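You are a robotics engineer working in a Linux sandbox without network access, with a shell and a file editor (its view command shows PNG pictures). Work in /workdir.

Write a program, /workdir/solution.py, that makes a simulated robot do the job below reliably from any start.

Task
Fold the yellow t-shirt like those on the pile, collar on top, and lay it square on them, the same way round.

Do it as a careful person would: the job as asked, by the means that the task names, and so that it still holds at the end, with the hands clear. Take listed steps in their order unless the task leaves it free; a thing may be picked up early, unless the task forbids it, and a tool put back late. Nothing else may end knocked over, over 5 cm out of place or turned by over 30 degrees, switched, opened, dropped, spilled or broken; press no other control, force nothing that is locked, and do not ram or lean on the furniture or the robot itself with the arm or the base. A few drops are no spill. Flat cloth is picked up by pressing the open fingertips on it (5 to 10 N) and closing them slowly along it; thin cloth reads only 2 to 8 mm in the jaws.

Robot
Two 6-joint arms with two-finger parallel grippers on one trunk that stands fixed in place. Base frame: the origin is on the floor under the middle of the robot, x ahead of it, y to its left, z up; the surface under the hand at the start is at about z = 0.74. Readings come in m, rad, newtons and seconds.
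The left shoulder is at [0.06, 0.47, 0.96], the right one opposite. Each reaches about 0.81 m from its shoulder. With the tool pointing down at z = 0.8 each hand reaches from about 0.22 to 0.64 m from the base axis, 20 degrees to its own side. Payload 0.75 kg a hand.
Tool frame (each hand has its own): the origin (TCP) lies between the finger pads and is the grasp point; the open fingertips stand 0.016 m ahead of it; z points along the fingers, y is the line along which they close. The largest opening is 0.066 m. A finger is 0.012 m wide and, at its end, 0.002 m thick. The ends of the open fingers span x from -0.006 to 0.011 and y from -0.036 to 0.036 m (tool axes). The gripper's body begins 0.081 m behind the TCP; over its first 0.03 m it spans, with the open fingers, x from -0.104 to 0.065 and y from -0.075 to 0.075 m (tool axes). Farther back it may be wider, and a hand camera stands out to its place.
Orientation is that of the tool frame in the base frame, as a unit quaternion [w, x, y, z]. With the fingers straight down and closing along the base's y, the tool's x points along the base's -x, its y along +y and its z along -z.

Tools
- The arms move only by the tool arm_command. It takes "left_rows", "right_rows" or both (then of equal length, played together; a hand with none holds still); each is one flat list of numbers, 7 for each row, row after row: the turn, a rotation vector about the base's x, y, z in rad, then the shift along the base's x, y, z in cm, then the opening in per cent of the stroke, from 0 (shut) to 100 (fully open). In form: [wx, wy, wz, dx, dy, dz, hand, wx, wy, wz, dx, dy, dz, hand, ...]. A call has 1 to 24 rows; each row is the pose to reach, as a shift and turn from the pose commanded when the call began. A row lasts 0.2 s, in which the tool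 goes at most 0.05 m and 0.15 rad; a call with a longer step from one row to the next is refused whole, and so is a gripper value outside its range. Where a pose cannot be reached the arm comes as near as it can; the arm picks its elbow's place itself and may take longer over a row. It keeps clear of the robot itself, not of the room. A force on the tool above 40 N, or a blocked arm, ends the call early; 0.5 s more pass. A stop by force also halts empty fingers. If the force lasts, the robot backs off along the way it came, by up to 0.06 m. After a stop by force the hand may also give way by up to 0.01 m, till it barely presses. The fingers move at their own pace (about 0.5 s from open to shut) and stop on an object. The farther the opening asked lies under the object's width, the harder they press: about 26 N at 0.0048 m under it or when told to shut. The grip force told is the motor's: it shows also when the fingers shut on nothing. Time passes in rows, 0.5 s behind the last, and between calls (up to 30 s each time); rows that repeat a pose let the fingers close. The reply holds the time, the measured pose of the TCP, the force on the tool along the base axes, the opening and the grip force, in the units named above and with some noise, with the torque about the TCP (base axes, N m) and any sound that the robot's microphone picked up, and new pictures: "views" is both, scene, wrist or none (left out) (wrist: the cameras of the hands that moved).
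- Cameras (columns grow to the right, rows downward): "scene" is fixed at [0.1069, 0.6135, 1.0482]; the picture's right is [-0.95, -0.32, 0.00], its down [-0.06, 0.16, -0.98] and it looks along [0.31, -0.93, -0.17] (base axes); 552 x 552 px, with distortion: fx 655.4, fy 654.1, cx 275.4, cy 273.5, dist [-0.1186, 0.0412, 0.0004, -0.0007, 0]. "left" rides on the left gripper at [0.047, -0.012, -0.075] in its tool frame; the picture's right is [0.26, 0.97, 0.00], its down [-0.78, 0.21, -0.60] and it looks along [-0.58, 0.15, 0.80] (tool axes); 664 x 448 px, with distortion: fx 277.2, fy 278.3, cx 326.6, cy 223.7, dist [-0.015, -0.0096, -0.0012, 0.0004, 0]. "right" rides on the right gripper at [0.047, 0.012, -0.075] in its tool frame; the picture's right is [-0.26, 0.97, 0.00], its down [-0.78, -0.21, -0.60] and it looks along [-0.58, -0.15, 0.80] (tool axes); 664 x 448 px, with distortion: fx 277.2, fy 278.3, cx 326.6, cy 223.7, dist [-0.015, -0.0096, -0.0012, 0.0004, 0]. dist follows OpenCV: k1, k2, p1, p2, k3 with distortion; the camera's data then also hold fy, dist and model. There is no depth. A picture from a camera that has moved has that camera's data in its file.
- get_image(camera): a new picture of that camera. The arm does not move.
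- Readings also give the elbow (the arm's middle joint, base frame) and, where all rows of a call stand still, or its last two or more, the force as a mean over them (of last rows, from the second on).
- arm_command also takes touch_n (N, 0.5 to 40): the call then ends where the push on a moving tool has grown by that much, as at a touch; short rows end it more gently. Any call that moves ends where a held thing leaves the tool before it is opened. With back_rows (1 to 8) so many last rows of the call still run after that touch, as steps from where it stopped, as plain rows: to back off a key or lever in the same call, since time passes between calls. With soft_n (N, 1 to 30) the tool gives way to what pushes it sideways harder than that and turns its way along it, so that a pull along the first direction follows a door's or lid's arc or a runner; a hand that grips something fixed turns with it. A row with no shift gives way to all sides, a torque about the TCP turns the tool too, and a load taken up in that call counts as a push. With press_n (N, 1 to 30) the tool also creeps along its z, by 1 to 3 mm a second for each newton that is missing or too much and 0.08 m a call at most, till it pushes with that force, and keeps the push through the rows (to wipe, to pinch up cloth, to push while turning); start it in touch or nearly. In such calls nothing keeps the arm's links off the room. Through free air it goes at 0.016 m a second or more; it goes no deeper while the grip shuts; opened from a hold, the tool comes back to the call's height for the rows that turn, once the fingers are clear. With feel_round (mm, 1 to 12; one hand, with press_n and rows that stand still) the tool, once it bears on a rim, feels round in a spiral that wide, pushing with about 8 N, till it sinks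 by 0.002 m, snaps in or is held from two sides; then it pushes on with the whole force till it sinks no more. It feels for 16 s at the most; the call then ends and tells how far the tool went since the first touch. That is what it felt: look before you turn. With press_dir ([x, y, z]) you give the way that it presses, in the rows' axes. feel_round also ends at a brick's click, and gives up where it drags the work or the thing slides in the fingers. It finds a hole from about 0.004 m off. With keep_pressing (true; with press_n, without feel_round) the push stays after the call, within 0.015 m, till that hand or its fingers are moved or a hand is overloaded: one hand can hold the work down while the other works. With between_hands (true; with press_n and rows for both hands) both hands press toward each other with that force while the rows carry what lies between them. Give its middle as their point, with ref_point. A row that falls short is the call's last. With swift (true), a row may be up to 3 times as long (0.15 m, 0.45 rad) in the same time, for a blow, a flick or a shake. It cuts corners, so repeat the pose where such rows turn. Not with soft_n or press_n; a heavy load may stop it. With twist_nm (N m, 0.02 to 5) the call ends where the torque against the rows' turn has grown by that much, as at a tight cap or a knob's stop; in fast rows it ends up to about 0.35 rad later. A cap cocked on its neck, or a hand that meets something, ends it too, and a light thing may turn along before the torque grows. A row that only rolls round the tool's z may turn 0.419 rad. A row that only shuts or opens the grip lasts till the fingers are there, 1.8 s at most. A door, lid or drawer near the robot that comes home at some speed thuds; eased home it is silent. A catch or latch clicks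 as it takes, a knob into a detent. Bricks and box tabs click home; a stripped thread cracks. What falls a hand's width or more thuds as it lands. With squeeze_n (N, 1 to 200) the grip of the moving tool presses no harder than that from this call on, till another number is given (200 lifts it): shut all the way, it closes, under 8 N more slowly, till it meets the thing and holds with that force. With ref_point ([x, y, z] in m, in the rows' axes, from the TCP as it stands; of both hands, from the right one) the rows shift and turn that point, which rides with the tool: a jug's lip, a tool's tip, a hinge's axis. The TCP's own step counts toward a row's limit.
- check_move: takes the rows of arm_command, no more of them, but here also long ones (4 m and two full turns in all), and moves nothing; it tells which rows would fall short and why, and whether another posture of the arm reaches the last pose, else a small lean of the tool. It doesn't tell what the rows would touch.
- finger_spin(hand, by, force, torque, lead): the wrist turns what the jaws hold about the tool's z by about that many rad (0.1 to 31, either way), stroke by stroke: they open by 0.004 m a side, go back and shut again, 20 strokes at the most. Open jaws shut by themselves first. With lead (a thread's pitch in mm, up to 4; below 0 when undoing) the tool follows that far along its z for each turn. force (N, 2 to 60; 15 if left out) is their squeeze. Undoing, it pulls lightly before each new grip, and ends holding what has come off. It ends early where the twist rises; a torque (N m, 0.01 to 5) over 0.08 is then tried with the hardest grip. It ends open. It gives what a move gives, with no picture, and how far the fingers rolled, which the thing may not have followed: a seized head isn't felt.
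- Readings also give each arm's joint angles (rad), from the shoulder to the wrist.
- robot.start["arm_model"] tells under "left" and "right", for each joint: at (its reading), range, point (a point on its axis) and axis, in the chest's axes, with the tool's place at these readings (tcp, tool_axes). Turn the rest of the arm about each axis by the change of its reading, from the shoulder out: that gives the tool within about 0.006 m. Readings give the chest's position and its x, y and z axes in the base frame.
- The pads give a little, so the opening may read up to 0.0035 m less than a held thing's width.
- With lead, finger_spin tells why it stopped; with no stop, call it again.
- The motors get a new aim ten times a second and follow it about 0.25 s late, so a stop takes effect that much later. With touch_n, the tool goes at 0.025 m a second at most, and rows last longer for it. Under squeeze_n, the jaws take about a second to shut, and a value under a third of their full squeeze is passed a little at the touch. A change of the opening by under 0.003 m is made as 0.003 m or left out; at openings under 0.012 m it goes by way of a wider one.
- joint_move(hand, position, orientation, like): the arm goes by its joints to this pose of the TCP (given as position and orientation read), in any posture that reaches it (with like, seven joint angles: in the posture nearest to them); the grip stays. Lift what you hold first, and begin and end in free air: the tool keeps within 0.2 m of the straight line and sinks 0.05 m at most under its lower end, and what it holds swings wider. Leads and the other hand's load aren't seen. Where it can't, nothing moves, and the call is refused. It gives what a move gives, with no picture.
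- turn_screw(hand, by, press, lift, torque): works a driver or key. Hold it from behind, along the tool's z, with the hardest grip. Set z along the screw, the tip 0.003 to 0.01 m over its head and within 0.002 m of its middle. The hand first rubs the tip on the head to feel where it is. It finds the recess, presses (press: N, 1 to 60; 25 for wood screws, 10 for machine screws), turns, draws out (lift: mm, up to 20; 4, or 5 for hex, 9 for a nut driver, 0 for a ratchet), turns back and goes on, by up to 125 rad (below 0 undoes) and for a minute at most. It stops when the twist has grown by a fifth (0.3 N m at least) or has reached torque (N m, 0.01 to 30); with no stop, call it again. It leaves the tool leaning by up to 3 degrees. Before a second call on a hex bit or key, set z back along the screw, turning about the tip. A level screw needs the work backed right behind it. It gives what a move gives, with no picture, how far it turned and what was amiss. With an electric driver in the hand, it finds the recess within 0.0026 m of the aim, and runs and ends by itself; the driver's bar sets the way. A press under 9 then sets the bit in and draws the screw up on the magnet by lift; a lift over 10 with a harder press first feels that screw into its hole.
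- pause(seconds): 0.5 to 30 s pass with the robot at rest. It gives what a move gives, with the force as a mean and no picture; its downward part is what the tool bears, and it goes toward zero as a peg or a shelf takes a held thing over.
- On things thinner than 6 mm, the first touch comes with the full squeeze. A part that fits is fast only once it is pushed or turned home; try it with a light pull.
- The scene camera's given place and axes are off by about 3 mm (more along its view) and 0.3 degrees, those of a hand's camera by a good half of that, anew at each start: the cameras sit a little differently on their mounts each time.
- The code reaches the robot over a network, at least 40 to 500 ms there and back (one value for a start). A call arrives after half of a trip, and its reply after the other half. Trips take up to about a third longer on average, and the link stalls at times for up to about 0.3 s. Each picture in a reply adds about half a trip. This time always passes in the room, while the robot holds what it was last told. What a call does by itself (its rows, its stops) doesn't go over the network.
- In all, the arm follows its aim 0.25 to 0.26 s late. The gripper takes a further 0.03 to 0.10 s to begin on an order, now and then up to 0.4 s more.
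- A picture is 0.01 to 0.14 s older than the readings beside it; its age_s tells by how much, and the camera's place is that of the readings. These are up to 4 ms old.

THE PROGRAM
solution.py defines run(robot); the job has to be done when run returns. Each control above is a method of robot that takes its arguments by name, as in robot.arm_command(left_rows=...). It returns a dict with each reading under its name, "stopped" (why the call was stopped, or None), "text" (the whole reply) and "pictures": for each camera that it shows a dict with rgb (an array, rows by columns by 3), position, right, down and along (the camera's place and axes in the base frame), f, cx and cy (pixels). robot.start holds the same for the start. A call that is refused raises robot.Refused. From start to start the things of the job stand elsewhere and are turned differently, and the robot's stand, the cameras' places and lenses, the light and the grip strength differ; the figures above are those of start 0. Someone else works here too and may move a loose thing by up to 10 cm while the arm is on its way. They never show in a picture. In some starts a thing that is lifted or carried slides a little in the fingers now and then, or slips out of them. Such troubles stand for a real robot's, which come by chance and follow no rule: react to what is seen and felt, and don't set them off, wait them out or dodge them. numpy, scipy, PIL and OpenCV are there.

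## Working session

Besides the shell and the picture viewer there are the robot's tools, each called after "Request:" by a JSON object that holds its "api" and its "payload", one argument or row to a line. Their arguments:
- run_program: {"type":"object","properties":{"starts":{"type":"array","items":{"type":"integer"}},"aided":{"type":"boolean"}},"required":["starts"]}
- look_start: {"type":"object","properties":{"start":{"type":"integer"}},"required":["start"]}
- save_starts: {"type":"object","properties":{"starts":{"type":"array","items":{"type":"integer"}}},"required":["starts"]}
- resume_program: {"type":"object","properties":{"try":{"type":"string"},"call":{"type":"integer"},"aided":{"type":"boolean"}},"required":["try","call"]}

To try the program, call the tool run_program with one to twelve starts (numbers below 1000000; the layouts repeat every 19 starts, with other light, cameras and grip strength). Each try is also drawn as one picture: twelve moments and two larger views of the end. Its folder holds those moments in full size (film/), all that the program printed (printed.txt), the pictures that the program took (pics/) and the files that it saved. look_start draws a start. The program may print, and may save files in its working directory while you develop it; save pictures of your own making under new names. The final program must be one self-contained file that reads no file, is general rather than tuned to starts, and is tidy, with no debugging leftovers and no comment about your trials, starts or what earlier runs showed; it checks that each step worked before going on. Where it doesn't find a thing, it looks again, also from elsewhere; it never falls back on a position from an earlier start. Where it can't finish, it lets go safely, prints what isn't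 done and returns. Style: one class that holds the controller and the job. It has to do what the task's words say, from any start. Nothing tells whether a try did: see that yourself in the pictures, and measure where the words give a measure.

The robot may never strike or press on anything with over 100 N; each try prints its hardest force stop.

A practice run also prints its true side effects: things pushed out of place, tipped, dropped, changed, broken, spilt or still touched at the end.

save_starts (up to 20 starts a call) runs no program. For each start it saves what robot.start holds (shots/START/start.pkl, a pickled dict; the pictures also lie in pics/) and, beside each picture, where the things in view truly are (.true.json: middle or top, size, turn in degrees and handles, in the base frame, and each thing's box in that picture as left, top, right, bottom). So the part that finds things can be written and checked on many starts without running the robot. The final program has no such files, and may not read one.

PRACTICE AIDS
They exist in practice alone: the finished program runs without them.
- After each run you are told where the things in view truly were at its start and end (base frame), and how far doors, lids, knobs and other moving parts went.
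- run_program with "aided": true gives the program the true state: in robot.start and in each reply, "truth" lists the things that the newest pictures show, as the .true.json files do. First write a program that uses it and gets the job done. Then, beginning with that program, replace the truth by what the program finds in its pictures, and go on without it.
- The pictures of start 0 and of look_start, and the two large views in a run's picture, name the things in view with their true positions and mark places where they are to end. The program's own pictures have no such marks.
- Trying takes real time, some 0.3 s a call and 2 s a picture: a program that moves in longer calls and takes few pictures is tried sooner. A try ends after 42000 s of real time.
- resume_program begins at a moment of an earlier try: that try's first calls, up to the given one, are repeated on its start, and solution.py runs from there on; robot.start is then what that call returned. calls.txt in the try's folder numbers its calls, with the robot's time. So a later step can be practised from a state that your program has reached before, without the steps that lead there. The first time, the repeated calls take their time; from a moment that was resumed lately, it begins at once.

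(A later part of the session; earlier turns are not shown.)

```bash
cd /workdir && sed -n 420,1000p dev/core.py
```

```text
                    shape * values[28] + values[29:43].reshape(-1, 2), values[43:].reshape(-1, 3))

        def misses(values, outside=0):
            errors, *layout, play = unpack(values)
            cameras = [self.camera(view, errors[view.hand]) for view in views]
            return np.concatenate([self.off_outline((position, axes @ turn(slack)), some[outside], *layout)[0]
                                   for (position, axes), slack, some in zip(cameras, play, rays)])

        def usable(values):
            return misses(values, 1) - misses(values) > 0.4

        def prior(values):
            """The errors turn the tools by degrees, but shift them by millimetres only."""
            errors = unpack(values)[0]
            return np.r_[values, np.ravel([self.tool_error(hand, q, errors[hand])[0] for hand, q in working]) / 0.005]

        values = self.robust_fit(misses, usable, prior, len(guess), (30, 25, 20, 15, 10, 8, 6, 4, 3, 2, 2))
        self.errors, self.table, self.frame, self.shape, _ = unpack(values)
        off = np.abs(misses(values))[usable(values)]
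        return np.sum(off < 2) / max(np.sum(off < 15), 1)

    def fit_frame(self, views, frame, side=0):
        """Fits the flat outline, or only one side of it, to the views. Gives the frame and the share that fits."""
        sights = [(self.camera(view), self.edge_rays(view)) for view in views]
        spread = np.array([0.03, 0.03, 5])

        def found(values, outside=0):
            each = [self.off_outline(camera, rays[outside], self.table, frame + values * spread, self.shape)
                    for camera, rays in sights]
            return [np.concatenate(part) for part in zip(*each)]

        def usable(values):
            off, points = found(values)
            return (found(values, 1)[0] - off > 0.4) & (points[:, 1] * side >= -0.03)

        values = self.robust_fit(lambda v: found(v)[0], usable, lambda v: v, 3, (15, 10, 8, 6, 4, 3, 2, 2))
        off = np.abs(found(values)[0])[usable(values)]
        return frame + values * spread, np.sum(off < 2.5) / max(np.sum(off < 15), 30)

    def cells(self, area):
        return np.argwhere(area) * self.CELL + self.MAP_CORNER

    def cloth_points(self):
        return to_frame(self.frame, self.cells(self.cloth))

    def survey(self, packet=False):
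        """Looks at the shirt from above and keeps the map of where it lies; a packet's print counts as cloth."""
        for offset in self.OFFSETS:
            views = self.look("pile" if packet else "table", offset)
            self.yellow = self.cloth_map(views, 0.011 if packet else 0.004)[0]
            pieces = [self.filled(hull(outline) if packet else outline) for outline in self.patches(self.yellow)]
            shares = [(piece & self.cloth).sum() for piece in pieces]
            if any(shares):
                self.cloth = pieces[int(np.argmax(shares))]
                return views
        raise Trouble("the shirt isn't to be seen on the table")

    @staticmethod
    def span(points, axis, at):
        """The ends of a cut through the points where one coordinate has this value."""
        cut = points[np.abs(points[:, axis] - at) < 0.008, 1 - axis]
        if len(cut) < 50:
            raise Trouble("the shirt hasn't the shape that it should have by now")
        return np.percentile(cut, [0.2, 99.8])

    def measure(self, area, roughly):
        """An oblong area's frame, in its middle and with about this bearing, and its size."""
        cells = self.cells(area)
        middle, _, angle = cv2.minAreaRect(cells.astype(np.float32) * 1000)
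        frame = np.r_[np.array(middle) / 1000, roughly + wrap(angle - roughly, 90)]
        points = to_frame(frame, cells)
        stations = np.linspace(-0.33, 0.28, 7) * np.ptp(points[:, 0])
        sides = np.array([self.span(points, 0, u) for u in stations])
        slope, offset = np.polyfit(stations, sides.mean(1), 1)
        ends = np.median([self.span(points, 1, offset + v) for v in np.linspace(-0.04, 0.04, 5)], axis=0)
        frame = np.r_[to_table(frame, [ends.mean(), offset]), wrap(frame[2] + np.degrees(np.arctan(slope)))]
        return SimpleNamespace(frame=frame, length=ends[1] - ends[0], width=np.median(sides[:, 1] - sides[:, 0]),
                               outline=to_frame(frame, hull(cells)), area=area)

    def still_there(self, view, height):
        """Whether the cloth round the fingers lies as the last survey saw it."""
        cloth, seen = self.cloth_map([view], height)
        near = self.filled(view.tcp[:2] + 0.1 * heading(np.arange(0, 360, 15)).T) & seen & ~self.widened(self.pile.area, 0.05)
        wrong = (cloth & ~self.widened(self.yellow, 0.02)) | (~cloth & ~self.widened(~self.yellow, 0.02))
        return (wrong & near).sum() * self.CELL ** 2 < 0.0008

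    def widened(self, area, margin):
        return cv2.distanceTransform((~area).astype(np.uint8), cv2.DIST_L2, 3) * self.CELL <= margin

    def pile_area(self, view, height):
        """Where the view shows the whole of a second piece of cloth, with any print on it."""
        cloth, seen = self.cloth_map([view], height)
        for outline in self.patches(cloth & ~self.widened(self.cloth, 0.01)):
            area = self.filled(hull(outline))
            if 0.02 < area.sum() * self.CELL ** 2 < 0.1 and seen[self.widened(area, 0.004)].all():
                return area
        return None

    def pile_height(self, views, area):
        """The height at which the views show the same pattern on the pile's top."""
        top = ~self.widened(~area, 0.015)
        heights, likeness = np.arange(0.008, 0.12, 0.003), []
        for height in heights:
            common = top & np.all([self.from_above(view, view.free, height) > 0.99 for view in views], axis=0)
            greys = [cv2.GaussianBlur(self.from_above(view, view.grey, height), (0, 0), 2)[common] for view in views]
            likeness.append(np.corrcoef(greys)[0, 1] if common.sum() > top.sum() / 3 else 0)
        return heights[np.argmax(likeness)] if max(likeness) > 0.5 else None

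    def find_pile(self, views):
        """Measures the pile. Its frame points to the collars, at the narrower of its two ends."""
        for offset in self.OFFSETS:
            views = self.look("pile", offset) if any(offset) else views
            area = self.pile_area(views[1], 0.03)
            height = None if area is None else self.pile.height if self.pile else self.pile_height(views, area)
            area = self.pile_area(views[1], height - 0.008) if height else None
            if area is not None:
                cells = self.cells(area)
                _, size, angle = cv2.minAreaRect(cells.astype(np.float32) * 1000)
                angle += 90 if size[1] > size[0] else 0
                along = cells @ heading(angle)
                angle += 180 if np.sum(along > along.max() - 0.012) > np.sum(along < along.min() + 0.012) else 0
                self.pile = self.measure(area, angle)
                self.pile.height, self.pile.view = height, views[1]
                return
        raise Trouble("the pile isn't to be seen")

    def pattern(self, view, frame, height):
        """The light and dark on the top of a folded shirt."""
        grey = cv2.GaussianBlur(self.from_above(view, view.grey, height), (0, 0), 6)
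        grid = np.mgrid[-0.09:0.091:0.01, -0.05:0.051:0.01].reshape(2, -1).T
        return grey[tuple(np.round((to_table(frame, grid) - self.MAP_CORNER) / self.CELL).astype(int).T)]

    def place_on_pile(self, view):
        """The packet's frame in the pile's, from where it makes the pile's outline larger."""
        def outline(some_view):
            pieces = [hull(piece) for piece in self.patches(self.cloth_map([some_view], self.pile.height + 0.012)[0])]
            if not pieces:
                raise Trouble("the pile isn't to be seen")
            return min((to_frame(self.pile.frame, piece) for piece in pieces), key=lambda piece: np.linalg.norm(piece.mean(0)))

        bearings = np.arange(0, 360, 7.5)
        before, now = extents(outline(self.pile.view), bearings), extents(outline(view), bearings)
        shifts, turns = np.mgrid[-0.06:0.061:0.002, -0.06:0.151:0.002].reshape(2, -1).T, np.arange(-25, 26)
        packets = [extents(self.folded.outline, bearings - by) for by in turns]
        misses = np.array([((np.maximum(before, packet + shifts @ heading(bearings)) - now) ** 2).mean(1) for packet in packets])
        cost = misses + 0.01 * ((shifts ** 2).sum(1) + (0.002 * turns[:, None]) ** 2)
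        by, shift = np.unravel_index(cost.argmin(), cost.shape)
        if np.sqrt(misses[by, shift]) > 0.011 or abs(turns[by]) == turns.max():
            raise Trouble("the shirt has come apart on the pile")
        return np.r_[shifts[shift], turns[by]]

    # ------------------------------------------------------------------ handling cloth

    def hover(self, paths, thickness):
        """Takes the hands to just over the cloth and makes sure that nobody has moved it."""
        self.move(paths, hold=1, **({"views": "wrist"} if self.wary else {}))
        if self.wary and not all(self.still_there(self.take(hand), thickness / 2) for hand in paths):
            before = self.cells(self.cloth).mean(0)
            self.withdraw()
            self.survey(packet=thickness > 0.015)
            self.frame = self.frame + np.r_[self.cells(self.cloth).mean(0) - before, 0]
            raise Trouble("the shirt seems to have been moved")

    def press(self, paths, force, **options):
        self.move(paths, press_n=force, press_dir=[0, 0, -1], **options)

    @staticmethod
    def grip(anchor, outward, rotation, opening, spare=0.0, least=0.0008):
        """A pinch: one finger rests at the anchor and the other comes from this bearing.

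        spare: how far both go beyond the anchor; least: the thickness that shows that it has worked."""
        return SimpleNamespace(anchor=anchor, outward=outward, rotation=rotation, opening=opening, spare=spare, least=least)

    def pinch(self, grips, thickness):
        """Pinches up the cloth's edge: one finger rests on the cloth and the other slides in from the table."""
        def half_gap(grip):
            """From the resting fingertip to the middle between the open ones."""
            axis = grip.rotation[:, 1]
            return axis * np.sign(axis[:2] @ heading(grip.outward)) * grip.opening / 200 * self.STROKE

        def over(grip, height):
            reach = half_gap(grip)
            return self.above(grip.anchor + reach[:2], height + abs(reach[2]), grip.rotation), grip.rotation, grip.opening

        def shut(hand, grip):
            """The lower fingertip keeps its height."""
            reach = half_gap(grip)
            return self.aim[hand][0] - np.r_[reach[:2] + grip.spare * heading(grip.outward), abs(reach[2])], None, 0

        self.hover({hand: [over(grip, 0.06)] for hand, grip in grips.items()}, thickness)
        for _ in range(self.TRIES):
            self.settle({hand: [over(grip, 0.013)] for hand, grip in grips.items()}, step=0.025)
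            self.press({hand: [STAY] for hand in grips}, 7, rows=6)
            self.press({hand: [shut(hand, grip)] for hand, grip in grips.items()}, 7, rows=7, hold=1)
            grips = {hand: grip for hand, grip in grips.items() if not self.holds(hand, grip.least)}
            if not grips:
                return
            for grip in grips.values():
                wider = min(0.007, (1 - grip.opening / 100) * self.STROKE)
                grip.anchor = grip.anchor - wider * heading(grip.outward)
                grip.opening, grip.spare = grip.opening + 100 * wider / self.STROKE, grip.spare + 0.007 - wider
            self.move({hand: [(self.aim[hand][0] + 0.02 * UP, None, grip.opening), over(grip, 0.045)]
                       for hand, grip in grips.items()}, rows=2)
        raise Trouble("the fingers get no hold of the cloth")

    def holds(self, hand, least=0.0008):
        return self.reading[hand + "_grip_width"] > least

    def carry(self, paths, **options):
        self.move(paths, **options)
        if not all(self.holds(hand) for hand in paths):
            raise Trouble("the cloth has slipped out of the fingers")

    def let_go(self, ways):
        """Opens the hands and takes them along steps (shift in the shirt's frame, rise, opening) from where they are."""
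        paths = {}
        for hand, way in ways.items():
            position, rotation, _ = self.aim[hand]
            tips = position + self.TIP * rotation[:, 2]
            paths[hand] = [self.pose(hand, to_table(np.r_[tips[:2], self.frame[2]], (u, v)), tips[2] - self.table + rise,
                                     rotation, opening) for u, v, rise, opening in way]
        self.move(paths, step=0.03)

    def withdraw(self):
        """Puts down whatever the hands hold, opens them and lifts them clear."""
        for hand in HANDS:
            position, rotation = self.true_pose(hand)
            self.aim[hand] = (position, rotation, self.aim[hand][2])
            if self.aim[hand][2] == 0 and self.holds(hand):
                floor = self.pile.height if cv2.pointPolygonTest(
                    hull(self.cells(self.widened(self.pile.area, 0.05))), self.tips(hand).tolist(), False) > 0 else 0
                self.settle({hand: [(np.r_[position[:2], min(position[2], self.table + floor + 0.06)], None, None)]})
        self.settle({hand: [(None, None, 60)] for hand in HANDS}, rows=3)
        self.move({hand: [(np.r_[self.aim[hand][0][:2], max(self.aim[hand][0][2], self.table + 0.15)], None, None)]
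                   for hand in HANDS})

    def shove(self, way, yaw, height):
        """Slides the cloth with the right hand's open fingertips. way: places, and the turn made by then."""
        hand = "right"

        def at(place, by, level):
            rotation = self.level(hand, place, yaw + by)
            return self.above(place, level, rotation), rotation, 100

        self.hover({hand: [self.pose(hand, way[0][0] - [0, 0.04], 0.22, down(yaw / 2), 100), at(*way[0], height + 0.06)]}, 2 * height)
        self.settle({hand: [at(*way[0], height + 0.007)]}, step=0.025)
        self.press({hand: [STAY]}, 3, rows=4)
        low = self.aim[hand][0][2] + self.TIP * self.aim[hand][1][2, 2] - self.table
        self.press({hand: [at(place, by, low) for place, by in way[1:]]}, 3, step=0.03, rows=2, hold=1)
        place, by = way[-1]
        self.settle({hand: [at(place, by, height + 0.06), self.pose(hand, place - [0.02, 0.03], 0.2, down((yaw + by) / 2), 100)]})

    # ------------------------------------------------------------------ the job

    def achieve(self, act, fault):
        """Acts till a new look finds no fault. After a mishap the hands let go before they look."""
        for attempt in range(self.TRIES):
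            self.wary = attempt == 0
            try:
                act()
            except Trouble as mishap:
                print(f"Looking again: {mishap}.")
                self.withdraw()
< truncated lines 264-313 >
...    side = SIDE[near]
        low, high = self.shape[[self.CUFF_LOW, self.CUFF_HIGH]] * [1, side]
        slant = bearing(high - low)
        return {near: (low + high) / 2 - 0.032 * heading(slant + 90 * side),
                OTHER[near]: np.array([self.P["corner_u"], side * (self.shape[self.HEM, 1] - self.P["corner_v"])])}, slant

    def still_out(self, near):
        """The hands whose parts of this side lie unfolded."""
        points = self.cloth_points()
        return [hand for hand, spot in self.side_spots(near)[0].items()
                if np.sum(np.linalg.norm(points - spot, axis=1) < 0.01) * self.CELL ** 2 > 0.00015]

    def fold_side(self, near, lines):
        """Folds in the near hand's side. lines: how far from the middle, at the hem and at the sleeve."""
        far, side, angle, hands, P = OTHER[near], SIDE[near], self.frame[2], self.still_out(near), self.P
        if not hands:
            return
        spots, slant = self.side_spots(near)
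        cuff, corner = to_table(self.frame, [spots[near], spots[far]])
        yaw, diagonal = angle + 55 * side, angle + 145 * side
        grips = {near: self.grip(cuff, angle + slant + 90 * side, self.level(near, cuff, angle + slant), 60),
                 far: self.grip(corner, diagonal, self.level(far, corner + 0.018 * heading(diagonal), yaw), P["corner_gap"])}
        approach = {near: self.pose(near, cuff, 0.14, down(angle + slant), 60),
                    far: self.pose(far, to_table(self.frame, (0.045, 0.05 * side)), 0.14, down(yaw), 60)}
        self.move({hand: [approach[hand]] for hand in hands})
        self.pinch({hand: grips[hand] for hand in hands}, 0.003)

        def bow(hand, line, rise, end_height, over, turned):
            flap, start = abs(spots[hand][1]) - line - 0.003, self.tips(hand)
            return [self.pose(hand, start + part * (2 * flap + over) * heading(angle - 90 * side),
                              0.002 + rise * flap * np.sin(np.pi * part) + end_height * part, turned(part), 0)
                    for part in np.linspace(0, 1, 7)[1:]]

        first, last = turn_between(down(yaw), grips[far].rotation), turn_between(np.eye(3), tilt(28, angle + 90 * side))
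        bows = {near: (lines[1], 0.75, 0.03, -0.008, lambda part: down(angle + slant * (1 - 2 * part))),
                far: (lines[0], 0.9, 0.022, P["corner_over"],
                      lambda part: turn(first + part * (last - first)) @ down(yaw - side * part * P["corner_turn"]))}
        self.carry({hand: bow(hand, *bows[hand]) for hand in hands}, step=0.028)
        self.settle({hand: [STAY] for hand in hands})
        sweeps = {near: [(0, 0, 0.002, 35), (-0.002, -0.004, 0.004, 45), (-0.012, -0.025, 0.01, 45),
                         (-0.02, -0.025, 0.04, 45), (-0.06, 0.035, 0.1, 60)],
                  far: [(0, 0, 0.002, 25), (0, -0.004, 0.004, 40), (-0.006, -0.018, 0.01, 40),
                        (-0.006, -0.022, 0.04, 40), (0.02, -0.08, 0.1, 60)]}
        self.let_go({hand: np.array(sweeps[hand]) * [1, side, 1, 1] for hand in hands})

    def side_fault(self, near):
        """Looks at the side just folded; the frame follows the part of the outline that still lies flat."""
        views = self.survey()
        if near == "right" or self.still_out(near):
            self.frame = self.fit_frame(views, self.frame, SIDE["left"])[0]
        if self.still_out(near):
            return f"the shirt's {near} side won't fold in"
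        if np.percentile(self.cloth_points()[:, 1] * SIDE[near], 99) > self.pile.width / 2 + 0.06:
            raise Trouble(f"the shirt's {near} side lies crumpled")
        return None

    def fold_sides(self):
        """The folds are aimed a little wide, because each flap draws the shirt along."""
        half = self.pile.width / 2
        lines = half + np.array(self.P["lines"])

        def first_side():
            if len(self.still_out("right")) == 2 and not self.in_flat_place():
                self.achieve(self.slide_flat_shirt, self.flat_shirt_fault)
            self.fold_side("right", lines)

        self.achieve(first_side, lambda: self.side_fault("right"))
        points = self.cloth_points()
        creases = np.array([-self.span(points, 0, part * self.shape[self.NECK, 0])[0] for part in (0.09, 0.72)])
        second = lines - 0.003 + np.clip((lines - 0.013 - creases) / 2, -0.005, 0.005)
        self.achieve(lambda: self.fold_side("left", second), lambda: self.side_fault("left"))
        self.measure_folded()

    def measure_folded(self):
        self.folded = self.measure(self.cloth, self.frame[2])
        self.frame = self.folded.frame

    def draw_strip(self):
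        """Draws the strip, by the end that leads, to where the hands reach its shoulders."""
        goal = np.array([self.COLLAR_X - self.folded.length / 2, 0.0, 0.0])
        spot = (np.sign(goal[0] - self.frame[0]) * (self.folded.length / 2 - 0.12), 0)
        start, end = to_table(self.frame, spot), to_table(goal, spot)
        self.shove([(start, 0), (start + [1.06, 1.0] * (end - start), -self.frame[2] / 2)], self.frame[2], 0.004)

    def strip_fault(self):
        self.survey()
        self.measure_folded()
        return None if self.strip_in_place() else "the strip won't slide into the hands' reach"

    def strip_in_place(self):
        return np.all(np.abs(np.r_[to_table(self.frame, (self.folded.length / 2, 0)), self.frame[2]] - [self.COLLAR_X, 0, 0])
                      < [0.014, 0.025, 8])

    def fold_collar(self):
        """Both hands take the shoulders, lift them, which draws the hem outward, and lay them on the hem."""
        if not self.strip_in_place():
            self.achieve(self.draw_strip, self.strip_fault)
        P, angle, points, length = self.P, self.frame[2], self.cloth_points(), self.folded.length
        right, left = self.span(points, 0, length / 2 - 0.035)
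        spread, grips, spots = (left - right) / 2 - P["sh_in"], {}, {}

        def turned(hand, slant, aside, ahead):
            outward = angle + SIDE[hand] * slant
            return tilt(ahead, outward) @ tilt(aside, outward - 90 * SIDE[hand]) @ down(outward + 90 * SIDE[hand])

        for hand, side in SIDE.items():
            v = (left + right) / 2 + side * spread
            spots[hand] = np.array([self.span(points, 1, v + 0.008 * side)[1] - P["sh_bite"], v])
            anchor, outward = to_table(self.frame, spots[hand]), angle + side * P["sh_dir"]
            aside = next((lean for lean in range(32, 42) if self.reaches(
                hand, anchor + 0.02 * heading(outward), 0.0, turned(hand, P["sh_dir"], lean, -5))), 42)
            grips[hand] = self.grip(anchor, outward, turned(hand, P["sh_dir"], aside, -5), P["sh_gap"])
        self.move({hand: [self.pose(hand, to_table(self.frame, spots[hand] + [-0.06, 0.07 * SIDE[hand]]), 0.15, grip.rotation, 66)]
                   for hand, grip in grips.items()})
        self.pinch(grips, 0.01)

        def follow(steps, **options):
            """steps: the middle between the hands, their height, and how they are slanted and leaned."""
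            self.carry({hand: [self.pose(hand, to_table(self.frame, (u, v + side * (spread + P["sh_taut"]))), height,
                                         turned(hand, slant, 32, ahead), 0) for u, v, height, slant, ahead in steps]
                        for hand, side in SIDE.items()}, step=0.032, **options)

        start, middle = np.mean(list(spots.values()), axis=0)
        follow([(start - 0.005, middle, 0.05, P["sh_dir"], 0), (start - 0.005, 0, 0.56 * length, 0, 10)], hold=1, views="wrist")
        pieces = self.patches(self.cloth_map([self.take(hand) for hand in HANDS], 0.004)[0])
        if not pieces:
            raise Trouble("the hem isn't to be seen")
        points = to_frame(self.frame, self.cells(self.filled(pieces[0])))
        hem = np.median([self.span(points, 1, v)[0] for v in np.linspace(-0.05, 0.05, 5)])
        middle = self.span(points, 0, hem + 0.03).mean()
        fold, end = hem + length / 2 - 0.01, hem + P["sh_bite"] + P["sh_over"]
        follow([(fold + (end - fold) * np.sin(part * np.pi / 2), middle * (1 + part) / 2,
                 0.035 * part + 0.41 * length * np.cos(part * np.pi / 2), -P["sh_mirror"] * part, 10)
                for part in np.linspace(0, 1, 6)])
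        self.settle({hand: [STAY] for hand in HANDS})
        back, out = 0.015 * heading(P["sh_mirror"])
        sweep = np.array([(0, 0, 0.002, 35), (-0.3 * back, 0.3 * out, 0.004, 45), (-back, out, 0.012, 45),
                          (-back, out + 0.012, 0.04, 45), (0.04, 0.1, 0.1, 60)])
        self.let_go({hand: sweep * [1, side, 1, 1] for hand, side in SIDE.items()})

    def collar_fault(self):
        """Looks whether the strip has become a packet; its frame then points to the collar."""
        views = self.survey(packet=True)
        self.measure_folded()
        share = self.folded.length / self.shape[self.NECK, 0]
        if share > 0.85:
            self.strip_fault()
            return "the shoulders won't fold down"
        if abs(share - 0.5) > 0.12 or abs(self.folded.width - self.pile.width) > 0.07:
            raise Trouble("the shirt has folded up askew")
        self.frame = self.frame + [0, 0, 180]
        self.find_pile(views)
        return None

    def stage(self):
        """The place beside the pile from which the packet is lifted."""
        x, y = to_table(self.pile.frame, (0, (self.pile.width + self.folded.width) / 2 + 0.07))
        return np.array([max(x, self.PACKET_X), y + 0.3 * max(self.PACKET_X - x, 0)])

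    def turn_packet(self):
        """Turns the packet the pile's way round, well clear of the pile, and slides it beside it."""
        by = wrap(self.pile.frame[2] - self.frame[2] + 50) - 50
        by += np.clip(by / 5, -5, 5)
        pivot = np.array([0.41, max(-0.06, self.pile.frame[1] + 0.3)])
        turning = [(pivot, by * part / 6) for part in (1, 3, 5)] if abs(by) > 30 else []
        start, self.frame = self.frame[:2], np.r_[self.stage(), self.pile.frame[2]]
        self.shove([(start, 0), *turning, (self.frame[:2], by)], -by / 2, 0.011)
        self.cloth = self.filled(to_table(self.frame, self.folded.outline))

    def packet_fault(self):
        """Looks whether the packet lies beside the pile, and the same way round."""
        views = self.survey(packet=True)
        self.measure_folded()
        self.find_pile(views)
        own, model = self.pattern(views[1], self.frame, 0.02), self.pattern(self.pile.view, self.pile.frame, self.pile.height)
        if np.corrcoef(own[::-1], model)[0, 1] > np.corrcoef(own, model)[0, 1] + 0.4:
            self.frame = self.frame + [0, 0, 180]
        if np.linalg.norm(self.frame[:2] - self.stage()) > 0.04 or abs(wrap(self.frame[2] - self.pile.frame[2])) > 10:
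            return "the packet won't turn the pile's way round"
        return None

    def lay_on_pile(self):
        """Takes both halves of the packet at the middle of its right side, and draws it up onto the pile.

        The hand stays high till the trailing edge is on top, so that the pile isn't dragged along."""
        hand, pile, angle, P = "right", self.pile, self.frame[2], self.P
        edge = np.median([self.span(self.cloth_points(), 0, u)[0] for u in np.linspace(-0.05, 0.07, 7)])
        anchor = to_table(self.frame, (P["edge_u"], edge + P["edge_bite"]))
        self.move({hand: [self.pose(hand, anchor, 0.16, down(angle), 100)]})
        self.pinch({hand: self.grip(anchor, angle - 90, tilt(P["edge_lean"], angle + 90) @ self.level(hand, anchor, angle), 100,
                                    spare=P["edge_spare"], least=P["edge_least"])}, 0.03)
        u, v = to_frame(pile.frame, self.tips(hand))
        trail, left, top, high = self.folded.width - P["held"], self.folded.width / 2, pile.height + P["drag_end"], P["high"]

        def behind(height):
            return left - np.sqrt(trail ** 2 - (height - top) ** 2) + P["slack"] * (height - top) / (high - top)

        goal = P["edge_u"] + 0.004
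        way = [(u, v - 0.015, 0.05), ((u + goal) / 2, v - 0.045, 0.75 * high), (goal, left + 0.02, high)]
        way += [(goal, behind(height), height) for height in np.linspace(high, top, 3)]
        self.carry({hand: [self.pose(hand, to_table(pile.frame, (u, v)), height, down(pile.frame[2]), 0) for u, v, height in way]},
                   step=0.025)
        self.settle({hand: [STAY]})
        self.frame = pile.frame
        self.let_go({hand: [(0, 0, 0.001, 35), (0, -0.005, 0.002, 45), (0, -0.015, 0.008, 45), (0, -0.015, 0.04, 45),
                            (0, 0, 0.14, 100)]})

    def laying_fault(self):
        view = self.look("pile")[1]
        beside = self.cloth_map([view], 0.011)[0] & self.cloth & ~self.widened(self.pile.area, 0.04)
        if beside.sum() > 0.5 * self.cloth.sum():
            self.frame = self.folded.frame
            self.packet_fault()
            return "the packet won't come up onto the pile"
        self.fit = self.place_on_pile(view)
        return None

    def nudge(self):
        """Pushes the shirt toward the pile's middle, and some way beyond, since its layers give."""
        shift, by = -self.fit[:2], -self.fit[2]
        beyond = 0.02 * shift / max(np.linalg.norm(shift), 0.02)
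        self.wary = False
        self.shove([(to_table(self.pile.frame, -shift), 0), (to_table(self.pile.frame, beyond), by + np.clip(by, -8, 8))],
                   self.pile.frame[2] - by, self.pile.height + 0.018)

    def square_fault(self):
        self.fit = self.place_on_pile(self.look("pile")[1])
        return None if self.lies_square() else "the shirt won't slide square onto the pile"

    def lies_square(self):
        return np.all(np.abs(self.fit) < [0.019, 0.019, 11])

    def square_up(self):
        if not self.lies_square():
            self.achieve(self.nudge, self.square_fault)

    def run(self):
        steps = [("finding the shirt and the pile", self.find_shirt_and_pile),
                 ("drawing the shirt into reach", lambda: self.achieve(self.slide_flat_shirt, self.flat_shirt_fault)),
                 ("folding in the sides", self.fold_sides),
                 ("folding the collar end over", lambda: self.achieve(self.fold_collar, self.collar_fault)),
                 ("turning it the pile's way round", lambda: self.achieve(self.turn_packet, self.packet_fault)),
                 ("laying it on the pile", lambda: self.achieve(self.lay_on_pile, self.laying_fault)),
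                 ("squaring it on the pile", self.square_up)]
        for number, (_, step) in enumerate(steps):
            try:
                step()
            except (Trouble, self.robot.Refused) as trouble:
                print(f"Not done, because {trouble}: {', '.join(name for name, _ in steps[number:])}.")
                with suppress(Trouble, self.robot.Refused):
                    self.withdraw()
                return
        print("The shirt lies folded on the pile.")


def run(robot):
    ShirtFolder(robot).run()
```

```bash
cd /workdir && cat dev/wrap.py dev/build.sh dev/base.py && ls dev && ls
```

```text
# ---------------------------------------------------------------- development wrapper
import pickle, traceback, time, sys
KEYS={0: (0.107, 0.614), 1: (0.326, 0.615), 2: (-0.348, 0.745), 3: (-0.11, -0.5), 4: (0.443, 0.549), 5: (0.638, 0.561), 6: (0.454, 0.603), 7: (0.632, 0.513), 8: (-0.036, 0.477), 9: (0.522, 0.59), 10: (-0.146, 0.452), 11: (-0.134, -0.488), 12: (0.57, 0.553), 13: (0.16, 0.6), 14: (0.444, 0.567), 15: (0.404, 0.638), 16: (0.534, 0.583), 17: (-0.15, -0.505), 18: (-0.066, 0.49)}
def caller(n=2): return sys._getframe(n).f_code.co_name
class Dev(ShirtFolder):
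    def __init__(s, robot, key=None):
        super().__init__(robot); s.log=[('start',robot.start,{})]; s.tr=open('trace.txt','w'); s.nt=open('notes.txt','w'); s.count={}; s.t0=time.time()
        p=robot.start['pictures']['scene']['position'][:2]
        s.key=min(KEYS,key=lambda k:np.linalg.norm(np.array(KEYS[k])-p))
        s.P={**getattr(s,'P',{}),**OVER.get('all',{}),**OVER.get(s.key,{})}
        for k,v in s.P.items():
            if k.isupper(): setattr(s,k,v)
    def state(s):
        small=lambda o: None if o is None else {k:v for k,v in vars(o).items() if k not in('area','view')}
        return dict(errors=dict(s.errors),table=s.table,frame=s.frame,shape=s.shape,aim=dict(s.aim),sent=dict(s.sent),pile=small(s.pile),folded=small(s.folded))
    def send(s, batch, options):
        try: return super().send(batch, options)
        finally:
            r=s.reading; t=f"t={r['time']} real={time.time()-s.t0:.0f} rows={len(next(iter(batch.values())))} {options} stop={r.get('stopped')}"
            for h in batch:
                p,R=s.true_pose(h); t+=f"\n   {h[0]} tip={(p+s.TIP*R[:,2]-s.table*UP).round(3)} aim-p={((s.aim[h][0]-p)*1000).round(0)} dR={np.degrees(turn_between(R,s.aim[h][1])).round(0)} F={r[h+'_contact_force']} w={r[h+'_grip_width']}"
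            odd=[l for l in r.get('text','').split('\n') if not l.startswith(('left_','right_','chest','time','left joints','right joints','truth'))]
            s.tr.write(t+(f"\n   TEXT {str(odd)[:300]}" if odd else '')+'\n'); s.tr.flush()
            rep=dict(r)
            if 'views' not in options: rep['pictures']={}
            rep.pop('arm_model',None); s.log.append(('call',rep,s.state()))
    def note(s, tag, *what, pic=True):
        s.count[tag]=s.count.get(tag,0)+1; tag+=str(s.count[tag]) if s.count[tag]>1 or tag in('pinch','side','lay','sq') else ''
        fmt=lambda w: w if isinstance(w,str) else str(np.round(np.array(w,float),4 if tag.startswith(('pinch','lay','hung','laid')) else 3).tolist()).replace(' ','')
        line=f"{tag} t={s.reading['time']:.0f} "+' '.join(map(fmt,what)); s.nt.write(line+'\n'); s.nt.flush(); s.tr.write('== '+line+'\n')
        rep=dict(s.reading); rep.pop('arm_model',None); last=[x[1]['pictures'] for x in s.log if x[1].get('pictures') and x[0]=='call'][-1:]
        rep['pictures']=dict(last[0]) if last else {}
        if pic: g=s.robot.get_image(camera='scene'); rep['pictures'].update(g['pictures']); rep['scene_truth']=g.get('truth')
        s.log.append((tag,rep,s.state()))
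    def widths(s,hands): return [s.reading[h+'_grip_width'] for h in hands]
    def size(s): return [*s.frame,s.folded.length,s.folded.width]
    def find_shirt_and_pile(s): super().find_shirt_and_pile(); p=s.pile; s.note('cal',[s.table,*s.frame],'pile',[*p.frame,p.length,p.width,p.height],pic=False)
    def flat_shirt_fault(s): r=super().flat_shirt_fault(); s.note('slid',s.frame,str(r),pic=False); return r
    def side_fault(s,near):
        r=super().side_fault(near); pts=s.cloth_points(); s.note('side',s.frame,[np.diff(s.span(pts,0,u))[0] for u in(.04,.13,.22,.31,.39)],str(r)); return r
    def strip_fault(s): r=super().strip_fault(); s.note('back',s.size(),str(r),pic=False); return r
    def collar_fault(s): r=super().collar_fault(); s.note('packet',s.size(),str(r)); return r
    def packet_fault(s): r=super().packet_fault(); s.note('spun',s.size(),s.pile.frame,str(r)); return r
    def place_on_pile(s,view):
        r='apart'
        try: r=super().place_on_pile(view); return r
        finally: s.note('sq',r)
    def withdraw(s): s.note('withdraw',caller(),repr(sys.exc_info()[1])); return super().withdraw()
    def press(s,paths,force,**o):
        super().press(paths,force,**o)
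        if caller()=='pinch' and 'hold' in o: s.note('pinch',s.widths(paths),pic=False)
    def carry(s,paths,**o):
        if caller()=='lay_on_pile' and s.P.get('split'):
            w=paths['right']
            for part in (w[:1],w[1:3],w[3:]): super().carry({'right':part},views='wrist',**o); s.note('lay',s.widths(paths))
            return
        super().carry(paths,**o)
        if caller()=='follow': s.note('hung' if 'views' in o else 'laid',s.widths(paths),pic=False)
        if caller()=='lay_on_pile': s.note('lay',s.widths(paths),pic=False)
def run(robot):
    d=Dev(robot)
    try: d.run(); d.note('end')
    except Exception: print(traceback.format_exc()[-200:]); d.nt.write(traceback.format_exc())
    finally: pickle.dump(d.log,open('log.pkl','wb')); d.nt.close(); d.tr.close()
#!/bin/bash
# usage: build.sh "python dict of overrides"
cd /workdir; cat dev/core.py dev/wrap.py > solution.py; echo "OVER=${1:-{\}}" >> solution.py; python3 -m py_compile solution.py && echo built
import numpy as np, cv2, pickle, time
from scipy.spatial.transform import Rotation as Rot
DOWN=np.diag([-1.,1,-1])
def ori(yaw=0,lean=0,leandir=0):
    a=np.radians(leandir); ax=np.array([np.sin(a),-np.cos(a),0])
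    return Rot.from_rotvec(ax*np.radians(lean)).as_matrix()@Rot.from_euler('z',yaw,degrees=True).as_matrix()@DOWN
def qmat(q): return Rot.from_quat([q[1],q[2],q[3],q[0]]).as_matrix()
def rv(R): return Rot.from_matrix(R).as_rotvec()
class Bot:
    def __init__(s,robot):
        s.r=robot; s.last=robot.start; s.cmd={}; s.grip={}; s.n=0; s.log=[]; s.t0=time.time(); s.f=open('trace.txt','w')
        for h in ('left','right'):
            s.cmd[h]=s.pose(h); s.grip[h]=100 if s.last[h+'_grip_width']>0.02 else 0
    def pose(s,h): return np.array(s.last[h+'_position']),qmat(s.last[h+'_orientation'])
    def note(s,tag,rep,hs=('left','right')):
        s.last={**s.last,**rep}
        s.log.append((tag,{k:v for k,v in rep.items()},{h:s.cmd[h] for h in s.cmd}))
        t=f"[{tag}] t={rep.get('time')} real={time.time()-s.t0:.0f} stop={rep.get('stopped')}"
        for h in hs:
            p,R=s.pose(h)
            t+=f"\n    {h[0]} p={p.round(4)} cmd-p={((s.cmd[h][0]-p)*1000).round(1)} dR={np.degrees(rv(s.cmd[h][1]@R.T)).round(1)} F={s.last[h+'_contact_force']} w={s.last[h+'_grip_width']} g={s.last[h+'_grip_force']}"
        s.f.write(t+'\n'); s.f.flush()
    def save(s): pickle.dump(s.log,open('log.pkl','wb'))
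    def go(s,tag='',v=0.04,w=0.13,minrows=1,hold=0,views=None,**kw):
        paths={h:kw.pop(h) for h in ('left','right') if h in kw}
        paths={h:(p if isinstance(p,list) else [p]) for h,p in paths.items()}
        K=len(next(iter(paths.values())))
        cur={h:(*s.cmd[h],s.grip[h]) for h in paths}; seq={h:[] for h in paths}
        for k in range(K):
            tgt={}; n=minrows
            for h in paths:
                p,R,g=paths[h][k]
                tgt[h]=(cur[h][0] if p is None else np.array(p,float),cur[h][1] if R is None else R,cur[h][2] if g is None else g)
                n=max(n,int(np.ceil(np.linalg.norm(tgt[h][0]-cur[h][0])/v)),int(np.ceil(np.linalg.norm(rv(tgt[h][1]@cur[h][1].T))/w)))
            for h in paths:
                a,b=cur[h],tgt[h]; d=rv(b[1]@a[1].T)
                for i in range(1,n+1):
                    u=i/n; seq[h].append((a[0]+u*(b[0]-a[0]),Rot.from_rotvec(u*d).as_matrix()@a[1],a[2]+u*(b[2]-a[2])))
                cur[h]=b
        for h in seq: seq[h]+= [seq[h][-1]]*hold
        N=len(next(iter(seq.values())))
        for i in range(0,N,24):
            args={}
            for h in seq:
                p0,R0=s.cmd[h]; rows=[]
                for p,R,g in seq[h][i:i+24]: rows+=[*rv(R@R0.T),*((p-p0)*100),min(100,max(0,g))]
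                args[h+'_rows']=[float(x) for x in rows]
            if views and i+24>=N: args['views']=views
            rep=s.r.arm_command(**args,**kw)
            for h in seq:
                p,R,g=seq[h][i:i+24][-1]; s.cmd[h]=(p,R); s.grip[h]=g
            s.note(tag,rep,list(seq))
            odd=[l for l in rep['text'].split('\n') if not l.startswith(('left_','right_','chest','time','left joints','right joints'))]
            if odd: s.f.write('    TEXT: '+str(odd)+'\n'); print(tag,str(odd)[:150])
            if rep.get('stopped') or 'out of reach' in rep['text']:
                for h in seq: s.cmd[h]=s.pose(h)
                break
        return rep
    def pic(s,*cams):
        for c in cams:
            rep=s.r.get_image(camera=c); s.log.append(('pic_'+c,rep,dict(s.cmd)))
KEYS={0: (0.107, 0.614), 1: (0.326, 0.615), 2: (-0.348, 0.745), 3: (-0.11, -0.5), 4: (0.443, 0.549), 5: (0.638, 0.561), 6: (0.454, 0.603), 7: (0.632, 0.513), 8: (-0.036, 0.477), 9: (0.522, 0.59), 10: (-0.146, 0.452), 11: (-0.134, -0.488), 12: (0.57, 0.553), 13: (0.16, 0.6), 14: (0.444, 0.567), 15: (0.404, 0.638), 16: (0.534, 0.583), 17: (-0.15, -0.505), 18: (-0.066, 0.49)}

def which(robot):
    p=robot.get_image(camera='scene')['pictures']['scene']['position'][:2] if 'scene' not in robot.start.get('pictures',{}) else robot.start['pictures']['scene']['position'][:2]
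    return min(KEYS,key=lambda k:np.linalg.norm(np.array(KEYS[k])-p))
SH={'left':np.array([.06,.47,.96]),'right':np.array([.06,-.47,.96])}
SG={'left':1,'right':-1}
Y0=-.0223
def reach(h,p,yaw,minlean=0,rmax=.575):
    d=np.array(p)-SH[h]; az=np.degrees(np.arctan2(d[1],d[0]))
    for lean in np.arange(minlean,60,1.):
        R=ori(yaw,lean,az)
        if np.linalg.norm(d-.2*R[:,2])<rmax: break
    return R
def view(h):
    s=SG[h]; return ((.30,.16*s,1.12),ori(-50*s,-8,-50*s),100)
def pinch(b,spec,press=7,rows=8):
    """spec: hand -> (shift xy while closing)"""
    b.go('press',**{h:(None,None,None) for h in spec},minrows=7,press_n=press,press_dir=[0,0,-1])
    b.go('pinch',**{h:(b.cmd[h][0]+np.r_[spec[h],0],None,0) for h in spec},minrows=rows,hold=2,press_n=press,press_dir=[0,0,-1],views='both')
    for h in spec:
        p=b.cmd[h][0].copy(); p[2]=b.pose(h)[0][2]-.006; b.cmd[h]=(p,b.cmd[h][1])
PILES={0: (0.365, -0.436, 1.0), 1: (0.428, -0.442, 25.0), 2: (0.326, -0.366, 5.0), 3: (0.39, -0.423, -9.0), 4: (0.354, -0.459, 3.0), 5: (0.359, -0.391, -11.0), 6: (0.411, -0.396, 3.0), 7: (0.338, -0.36, 0.0), 8: (0.345, -0.434, -23.0), 9: (0.42, -0.429, 12.0), 10: (0.378, -0.439, 23.0), 11: (0.36, -0.429, -6.0), 12: (0.408, -0.432, -3.0), 13: (0.34, -0.441, 24.0), 14: (0.382, -0.425, 17.0), 15: (0.374, -0.437, -2.0), 16: (0.402, -0.404, -3.0), 17: (0.417, -0.408, -6.0), 18: (0.396, -0.398, -1.0)}

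def rot(v): return Rot.from_rotvec(v).as_matrix()
def dirn(yaw): a=np.radians(yaw); return np.array([-np.sin(a),np.cos(a)])
def vpose(x,g=100): return (np.array(x[:3]),rot([x[4],x[5],0])@ori(x[3]),g)
VIEW={('left','shirt'):[.259,.238,1.2,-9.8,-.541,.471],('left','strip'):[.325,.048,1.067,7.7,-.399,.536],('left','packet'):[.302,-.049,1.096,67,-.889,.169],
('right','shirt'):[.267,-.3,1.151,11.2,.604,.499],('right','strip'):[.375,-.094,1.029,6.2,.309,.502],('right','packet'):[.302,.007,1.088,-67.6,.9,.168]}
def level(h,p,yaw,lean0=0,rmax=.58):
    """lean about the closing axis, the least that reaches"""
    d=np.array(p)-SH[h]
    for k in range(0,60):
        for lean in (lean0+k,lean0-k):
            R=ori(yaw,lean,yaw)
            if np.linalg.norm(d-.2*R[:,2])<rmax: return R
    raise ValueError('unreachable')
def within(h,p,R0,rmax=.58):
    dd=np.array(p)-SH[h]; az=np.degrees(np.arctan2(dd[1],dd[0]))
    for lean in range(70):
        R=ori(0,lean,az)@DOWN@R0
        if np.linalg.norm(dd-.2*R[:,2])<rmax: return R
    raise ValueError('unreachable')
def arcp(p0,p1,top,end,n=6,z0=.760):
    return [np.r_[p0+(p1-p0)*u,z0+top*np.sin(np.pi*u)+end*u] for u in np.linspace(0,1,n+1)[1:]]
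def grab2(b,tag,G,zs=.771,zh=.81,press=7):
    """G: hand -> (anchor xy: where the resting finger stands, unit vector to the other finger, R, opening %)"""
    mid={h:g[0]+g[1]*g[3]*.00033 for h,g in G.items()}
    b.go(tag+'over',**{h:[(np.r_[mid[h],zh],g[2],g[3]),(np.r_[mid[h],zs],None,None)] for h,g in G.items()})
    b.go(tag+'press',**{h:(None,None,None) for h in G},minrows=6,press_n=press,press_dir=[0,0,-1])
    b.go(tag+'pinch',**{h:(np.r_[g[0],b.cmd[h][0][2]],None,0) for h,g in G.items()},minrows=7,hold=1,press_n=press,press_dir=[0,0,-1],views='wrist')
    for h in G:
        p=b.cmd[h][0].copy(); p[2]=b.pose(h)[0][2]-.005; b.cmd[h]=(p,b.cmd[h][1])
VIEW['right','pile']=[.36,-.357,1.23,-68.9,.899,.134]
def grab3(b,tag,G,deeper,**kw):
    for k in range(3):
        grab2(b,tag,G,**kw)
        w={h:b.last[h+'_grip_width'] for h in G}; b.w=getattr(b,'w','')+f" {tag}:"+'/'.join(f"{x*1000:.1f}" for x in w.values())
        G={h:(g[0]+deeper[h],*g[1:]) for h,g in G.items() if w[h]<.0008}
        if not G: return
        b.go('redo',**{h:(b.cmd[h][0]+[0,0,.03],None,g[3]) for h,g in G.items()},minrows=3)
def look(b,tag,h='left',what='strip'):
    f='right' if h=='left' else 'left'
    b.go(tag,**{h:vpose(VIEW[h,what]),f:((.33,.25*SG[f],1.05),ori(-30*SG[f]),100)},v=.048,w=.145,hold=1,views='both')
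def slide(b,tag,P,d,zs=.772):
    b.go(tag,**{h:[(np.r_[p,.83],R,0),(np.r_[p,zs],None,0)] for h,p in P.items() for R in [within(h,np.r_[p+np.maximum(d,0),.76],ori(0))]})
    b.go(tag,**{h:(None,None,None) for h in P},minrows=4,press_n=4,press_dir=[0,0,-1])
    b.go(tag,**{h:(b.cmd[h][0]+np.r_[d,0],None,None) for h in P},minrows=5,hold=1,press_n=4,press_dir=[0,0,-1])
    for h in P:
        p=b.cmd[h][0].copy(); p[2]=b.pose(h)[0][2]-.005; b.cmd[h]=(p,b.cmd[h][1])
    b.go(tag,**{h:[(b.cmd[h][0]+[0,0,.03],None,None),(b.cmd[h][0]+[-.03,.03*SG[h],.09],None,50)] for h in P})
def proj(cam,P):
    P=np.asarray(P,float); d=P-np.asarray(cam['position'])
    X=d@np.asarray(cam['right']);Y=d@np.asarray(cam['down']);Z=d@np.asarray(cam['along'])
    Zs=np.where(Z>1e-3,Z,np.nan); x=X/Zs;y=Y/Zs;r2=x*x+y*y; k1,k2,p1,p2,k3=cam['dist']; f=1+k1*r2+k2*r2*r2+k3*r2**3
    xd=x*f+2*p1*x*y+p2*(r2+2*x*x); yd=y*f+p1*(r2+2*y*y)+2*p2*x*y; bad=~(r2<2.6)
    return np.stack([np.where(bad,-1e4,cam['f']*xd+cam['cx']),np.where(bad,-1e4,cam['fy']*yd+cam['cy'])],-1)
def cloth_xy(cam,z):
    X,Y=np.meshgrid(np.arange(.18,.75,.002),np.arange(-.2,.2,.002),indexing='ij')
    uv=proj(cam,np.stack([X,Y,np.full_like(X,z)],-1)).astype(np.float32)
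    f=cv2.remap(cv2.GaussianBlur(cam['rgb'],(0,0),1),uv[...,0],uv[...,1],cv2.INTER_LINEAR).astype(float)
    m=((f[...,1]-f[...,2])/(f[...,1]+f[...,2]+10)>.2)&(f[...,1]>45); m=cv2.morphologyEx(m.astype(np.uint8),cv2.MORPH_OPEN,np.ones((3,3)))>0
    return X[m],Y[m]
def near_end(b,z,dz=0):
    cam=b.r.get_image(camera='scene')['pictures']['scene']; X,Y=cloth_xy(cam,z); x0=np.percentile(X,.3); k=(X>x0+.01)&(X<x0+.04)
    return x0,(np.percentile(Y[k],99)+np.percentile(Y[k],1))/2,np.percentile(Y[k],99)-np.percentile(Y[k],1)
base.py
build.sh
cal.pkl
cal.py
cal2.py
cal3.pkl
cal3.py
cal4.pkl
cal4.py
cal_view.py
cmp.py
core.py
core_013.py
core_014.py
core_015.py
core_016.py
core_017.py
core_020.py
e1.py
e2.py
e3.py
e4.py
e5.py
e6.py
e7.py
e8.py
fingers.py
kin.py
lib.py
m_left.png
m_right.png
m_scene.png
margin.py
mock.py
mock.sh
mock2.py
mont.py
o.png
o1.py
s.png
s1.png
s2.png
s3.png
score.py
seg1.py
sheet.py
stack.py
t1.py
t10.py
t11.py
t2.py
t3.py
t4.py
t5.py
t6.py
t7.py
t8.py
t9.py
viewsearch.py
vs2.py
vs3.py
wrap.py
zoom.py
__pycache__
dev
pics
runs
shots
solution.py
start0
```

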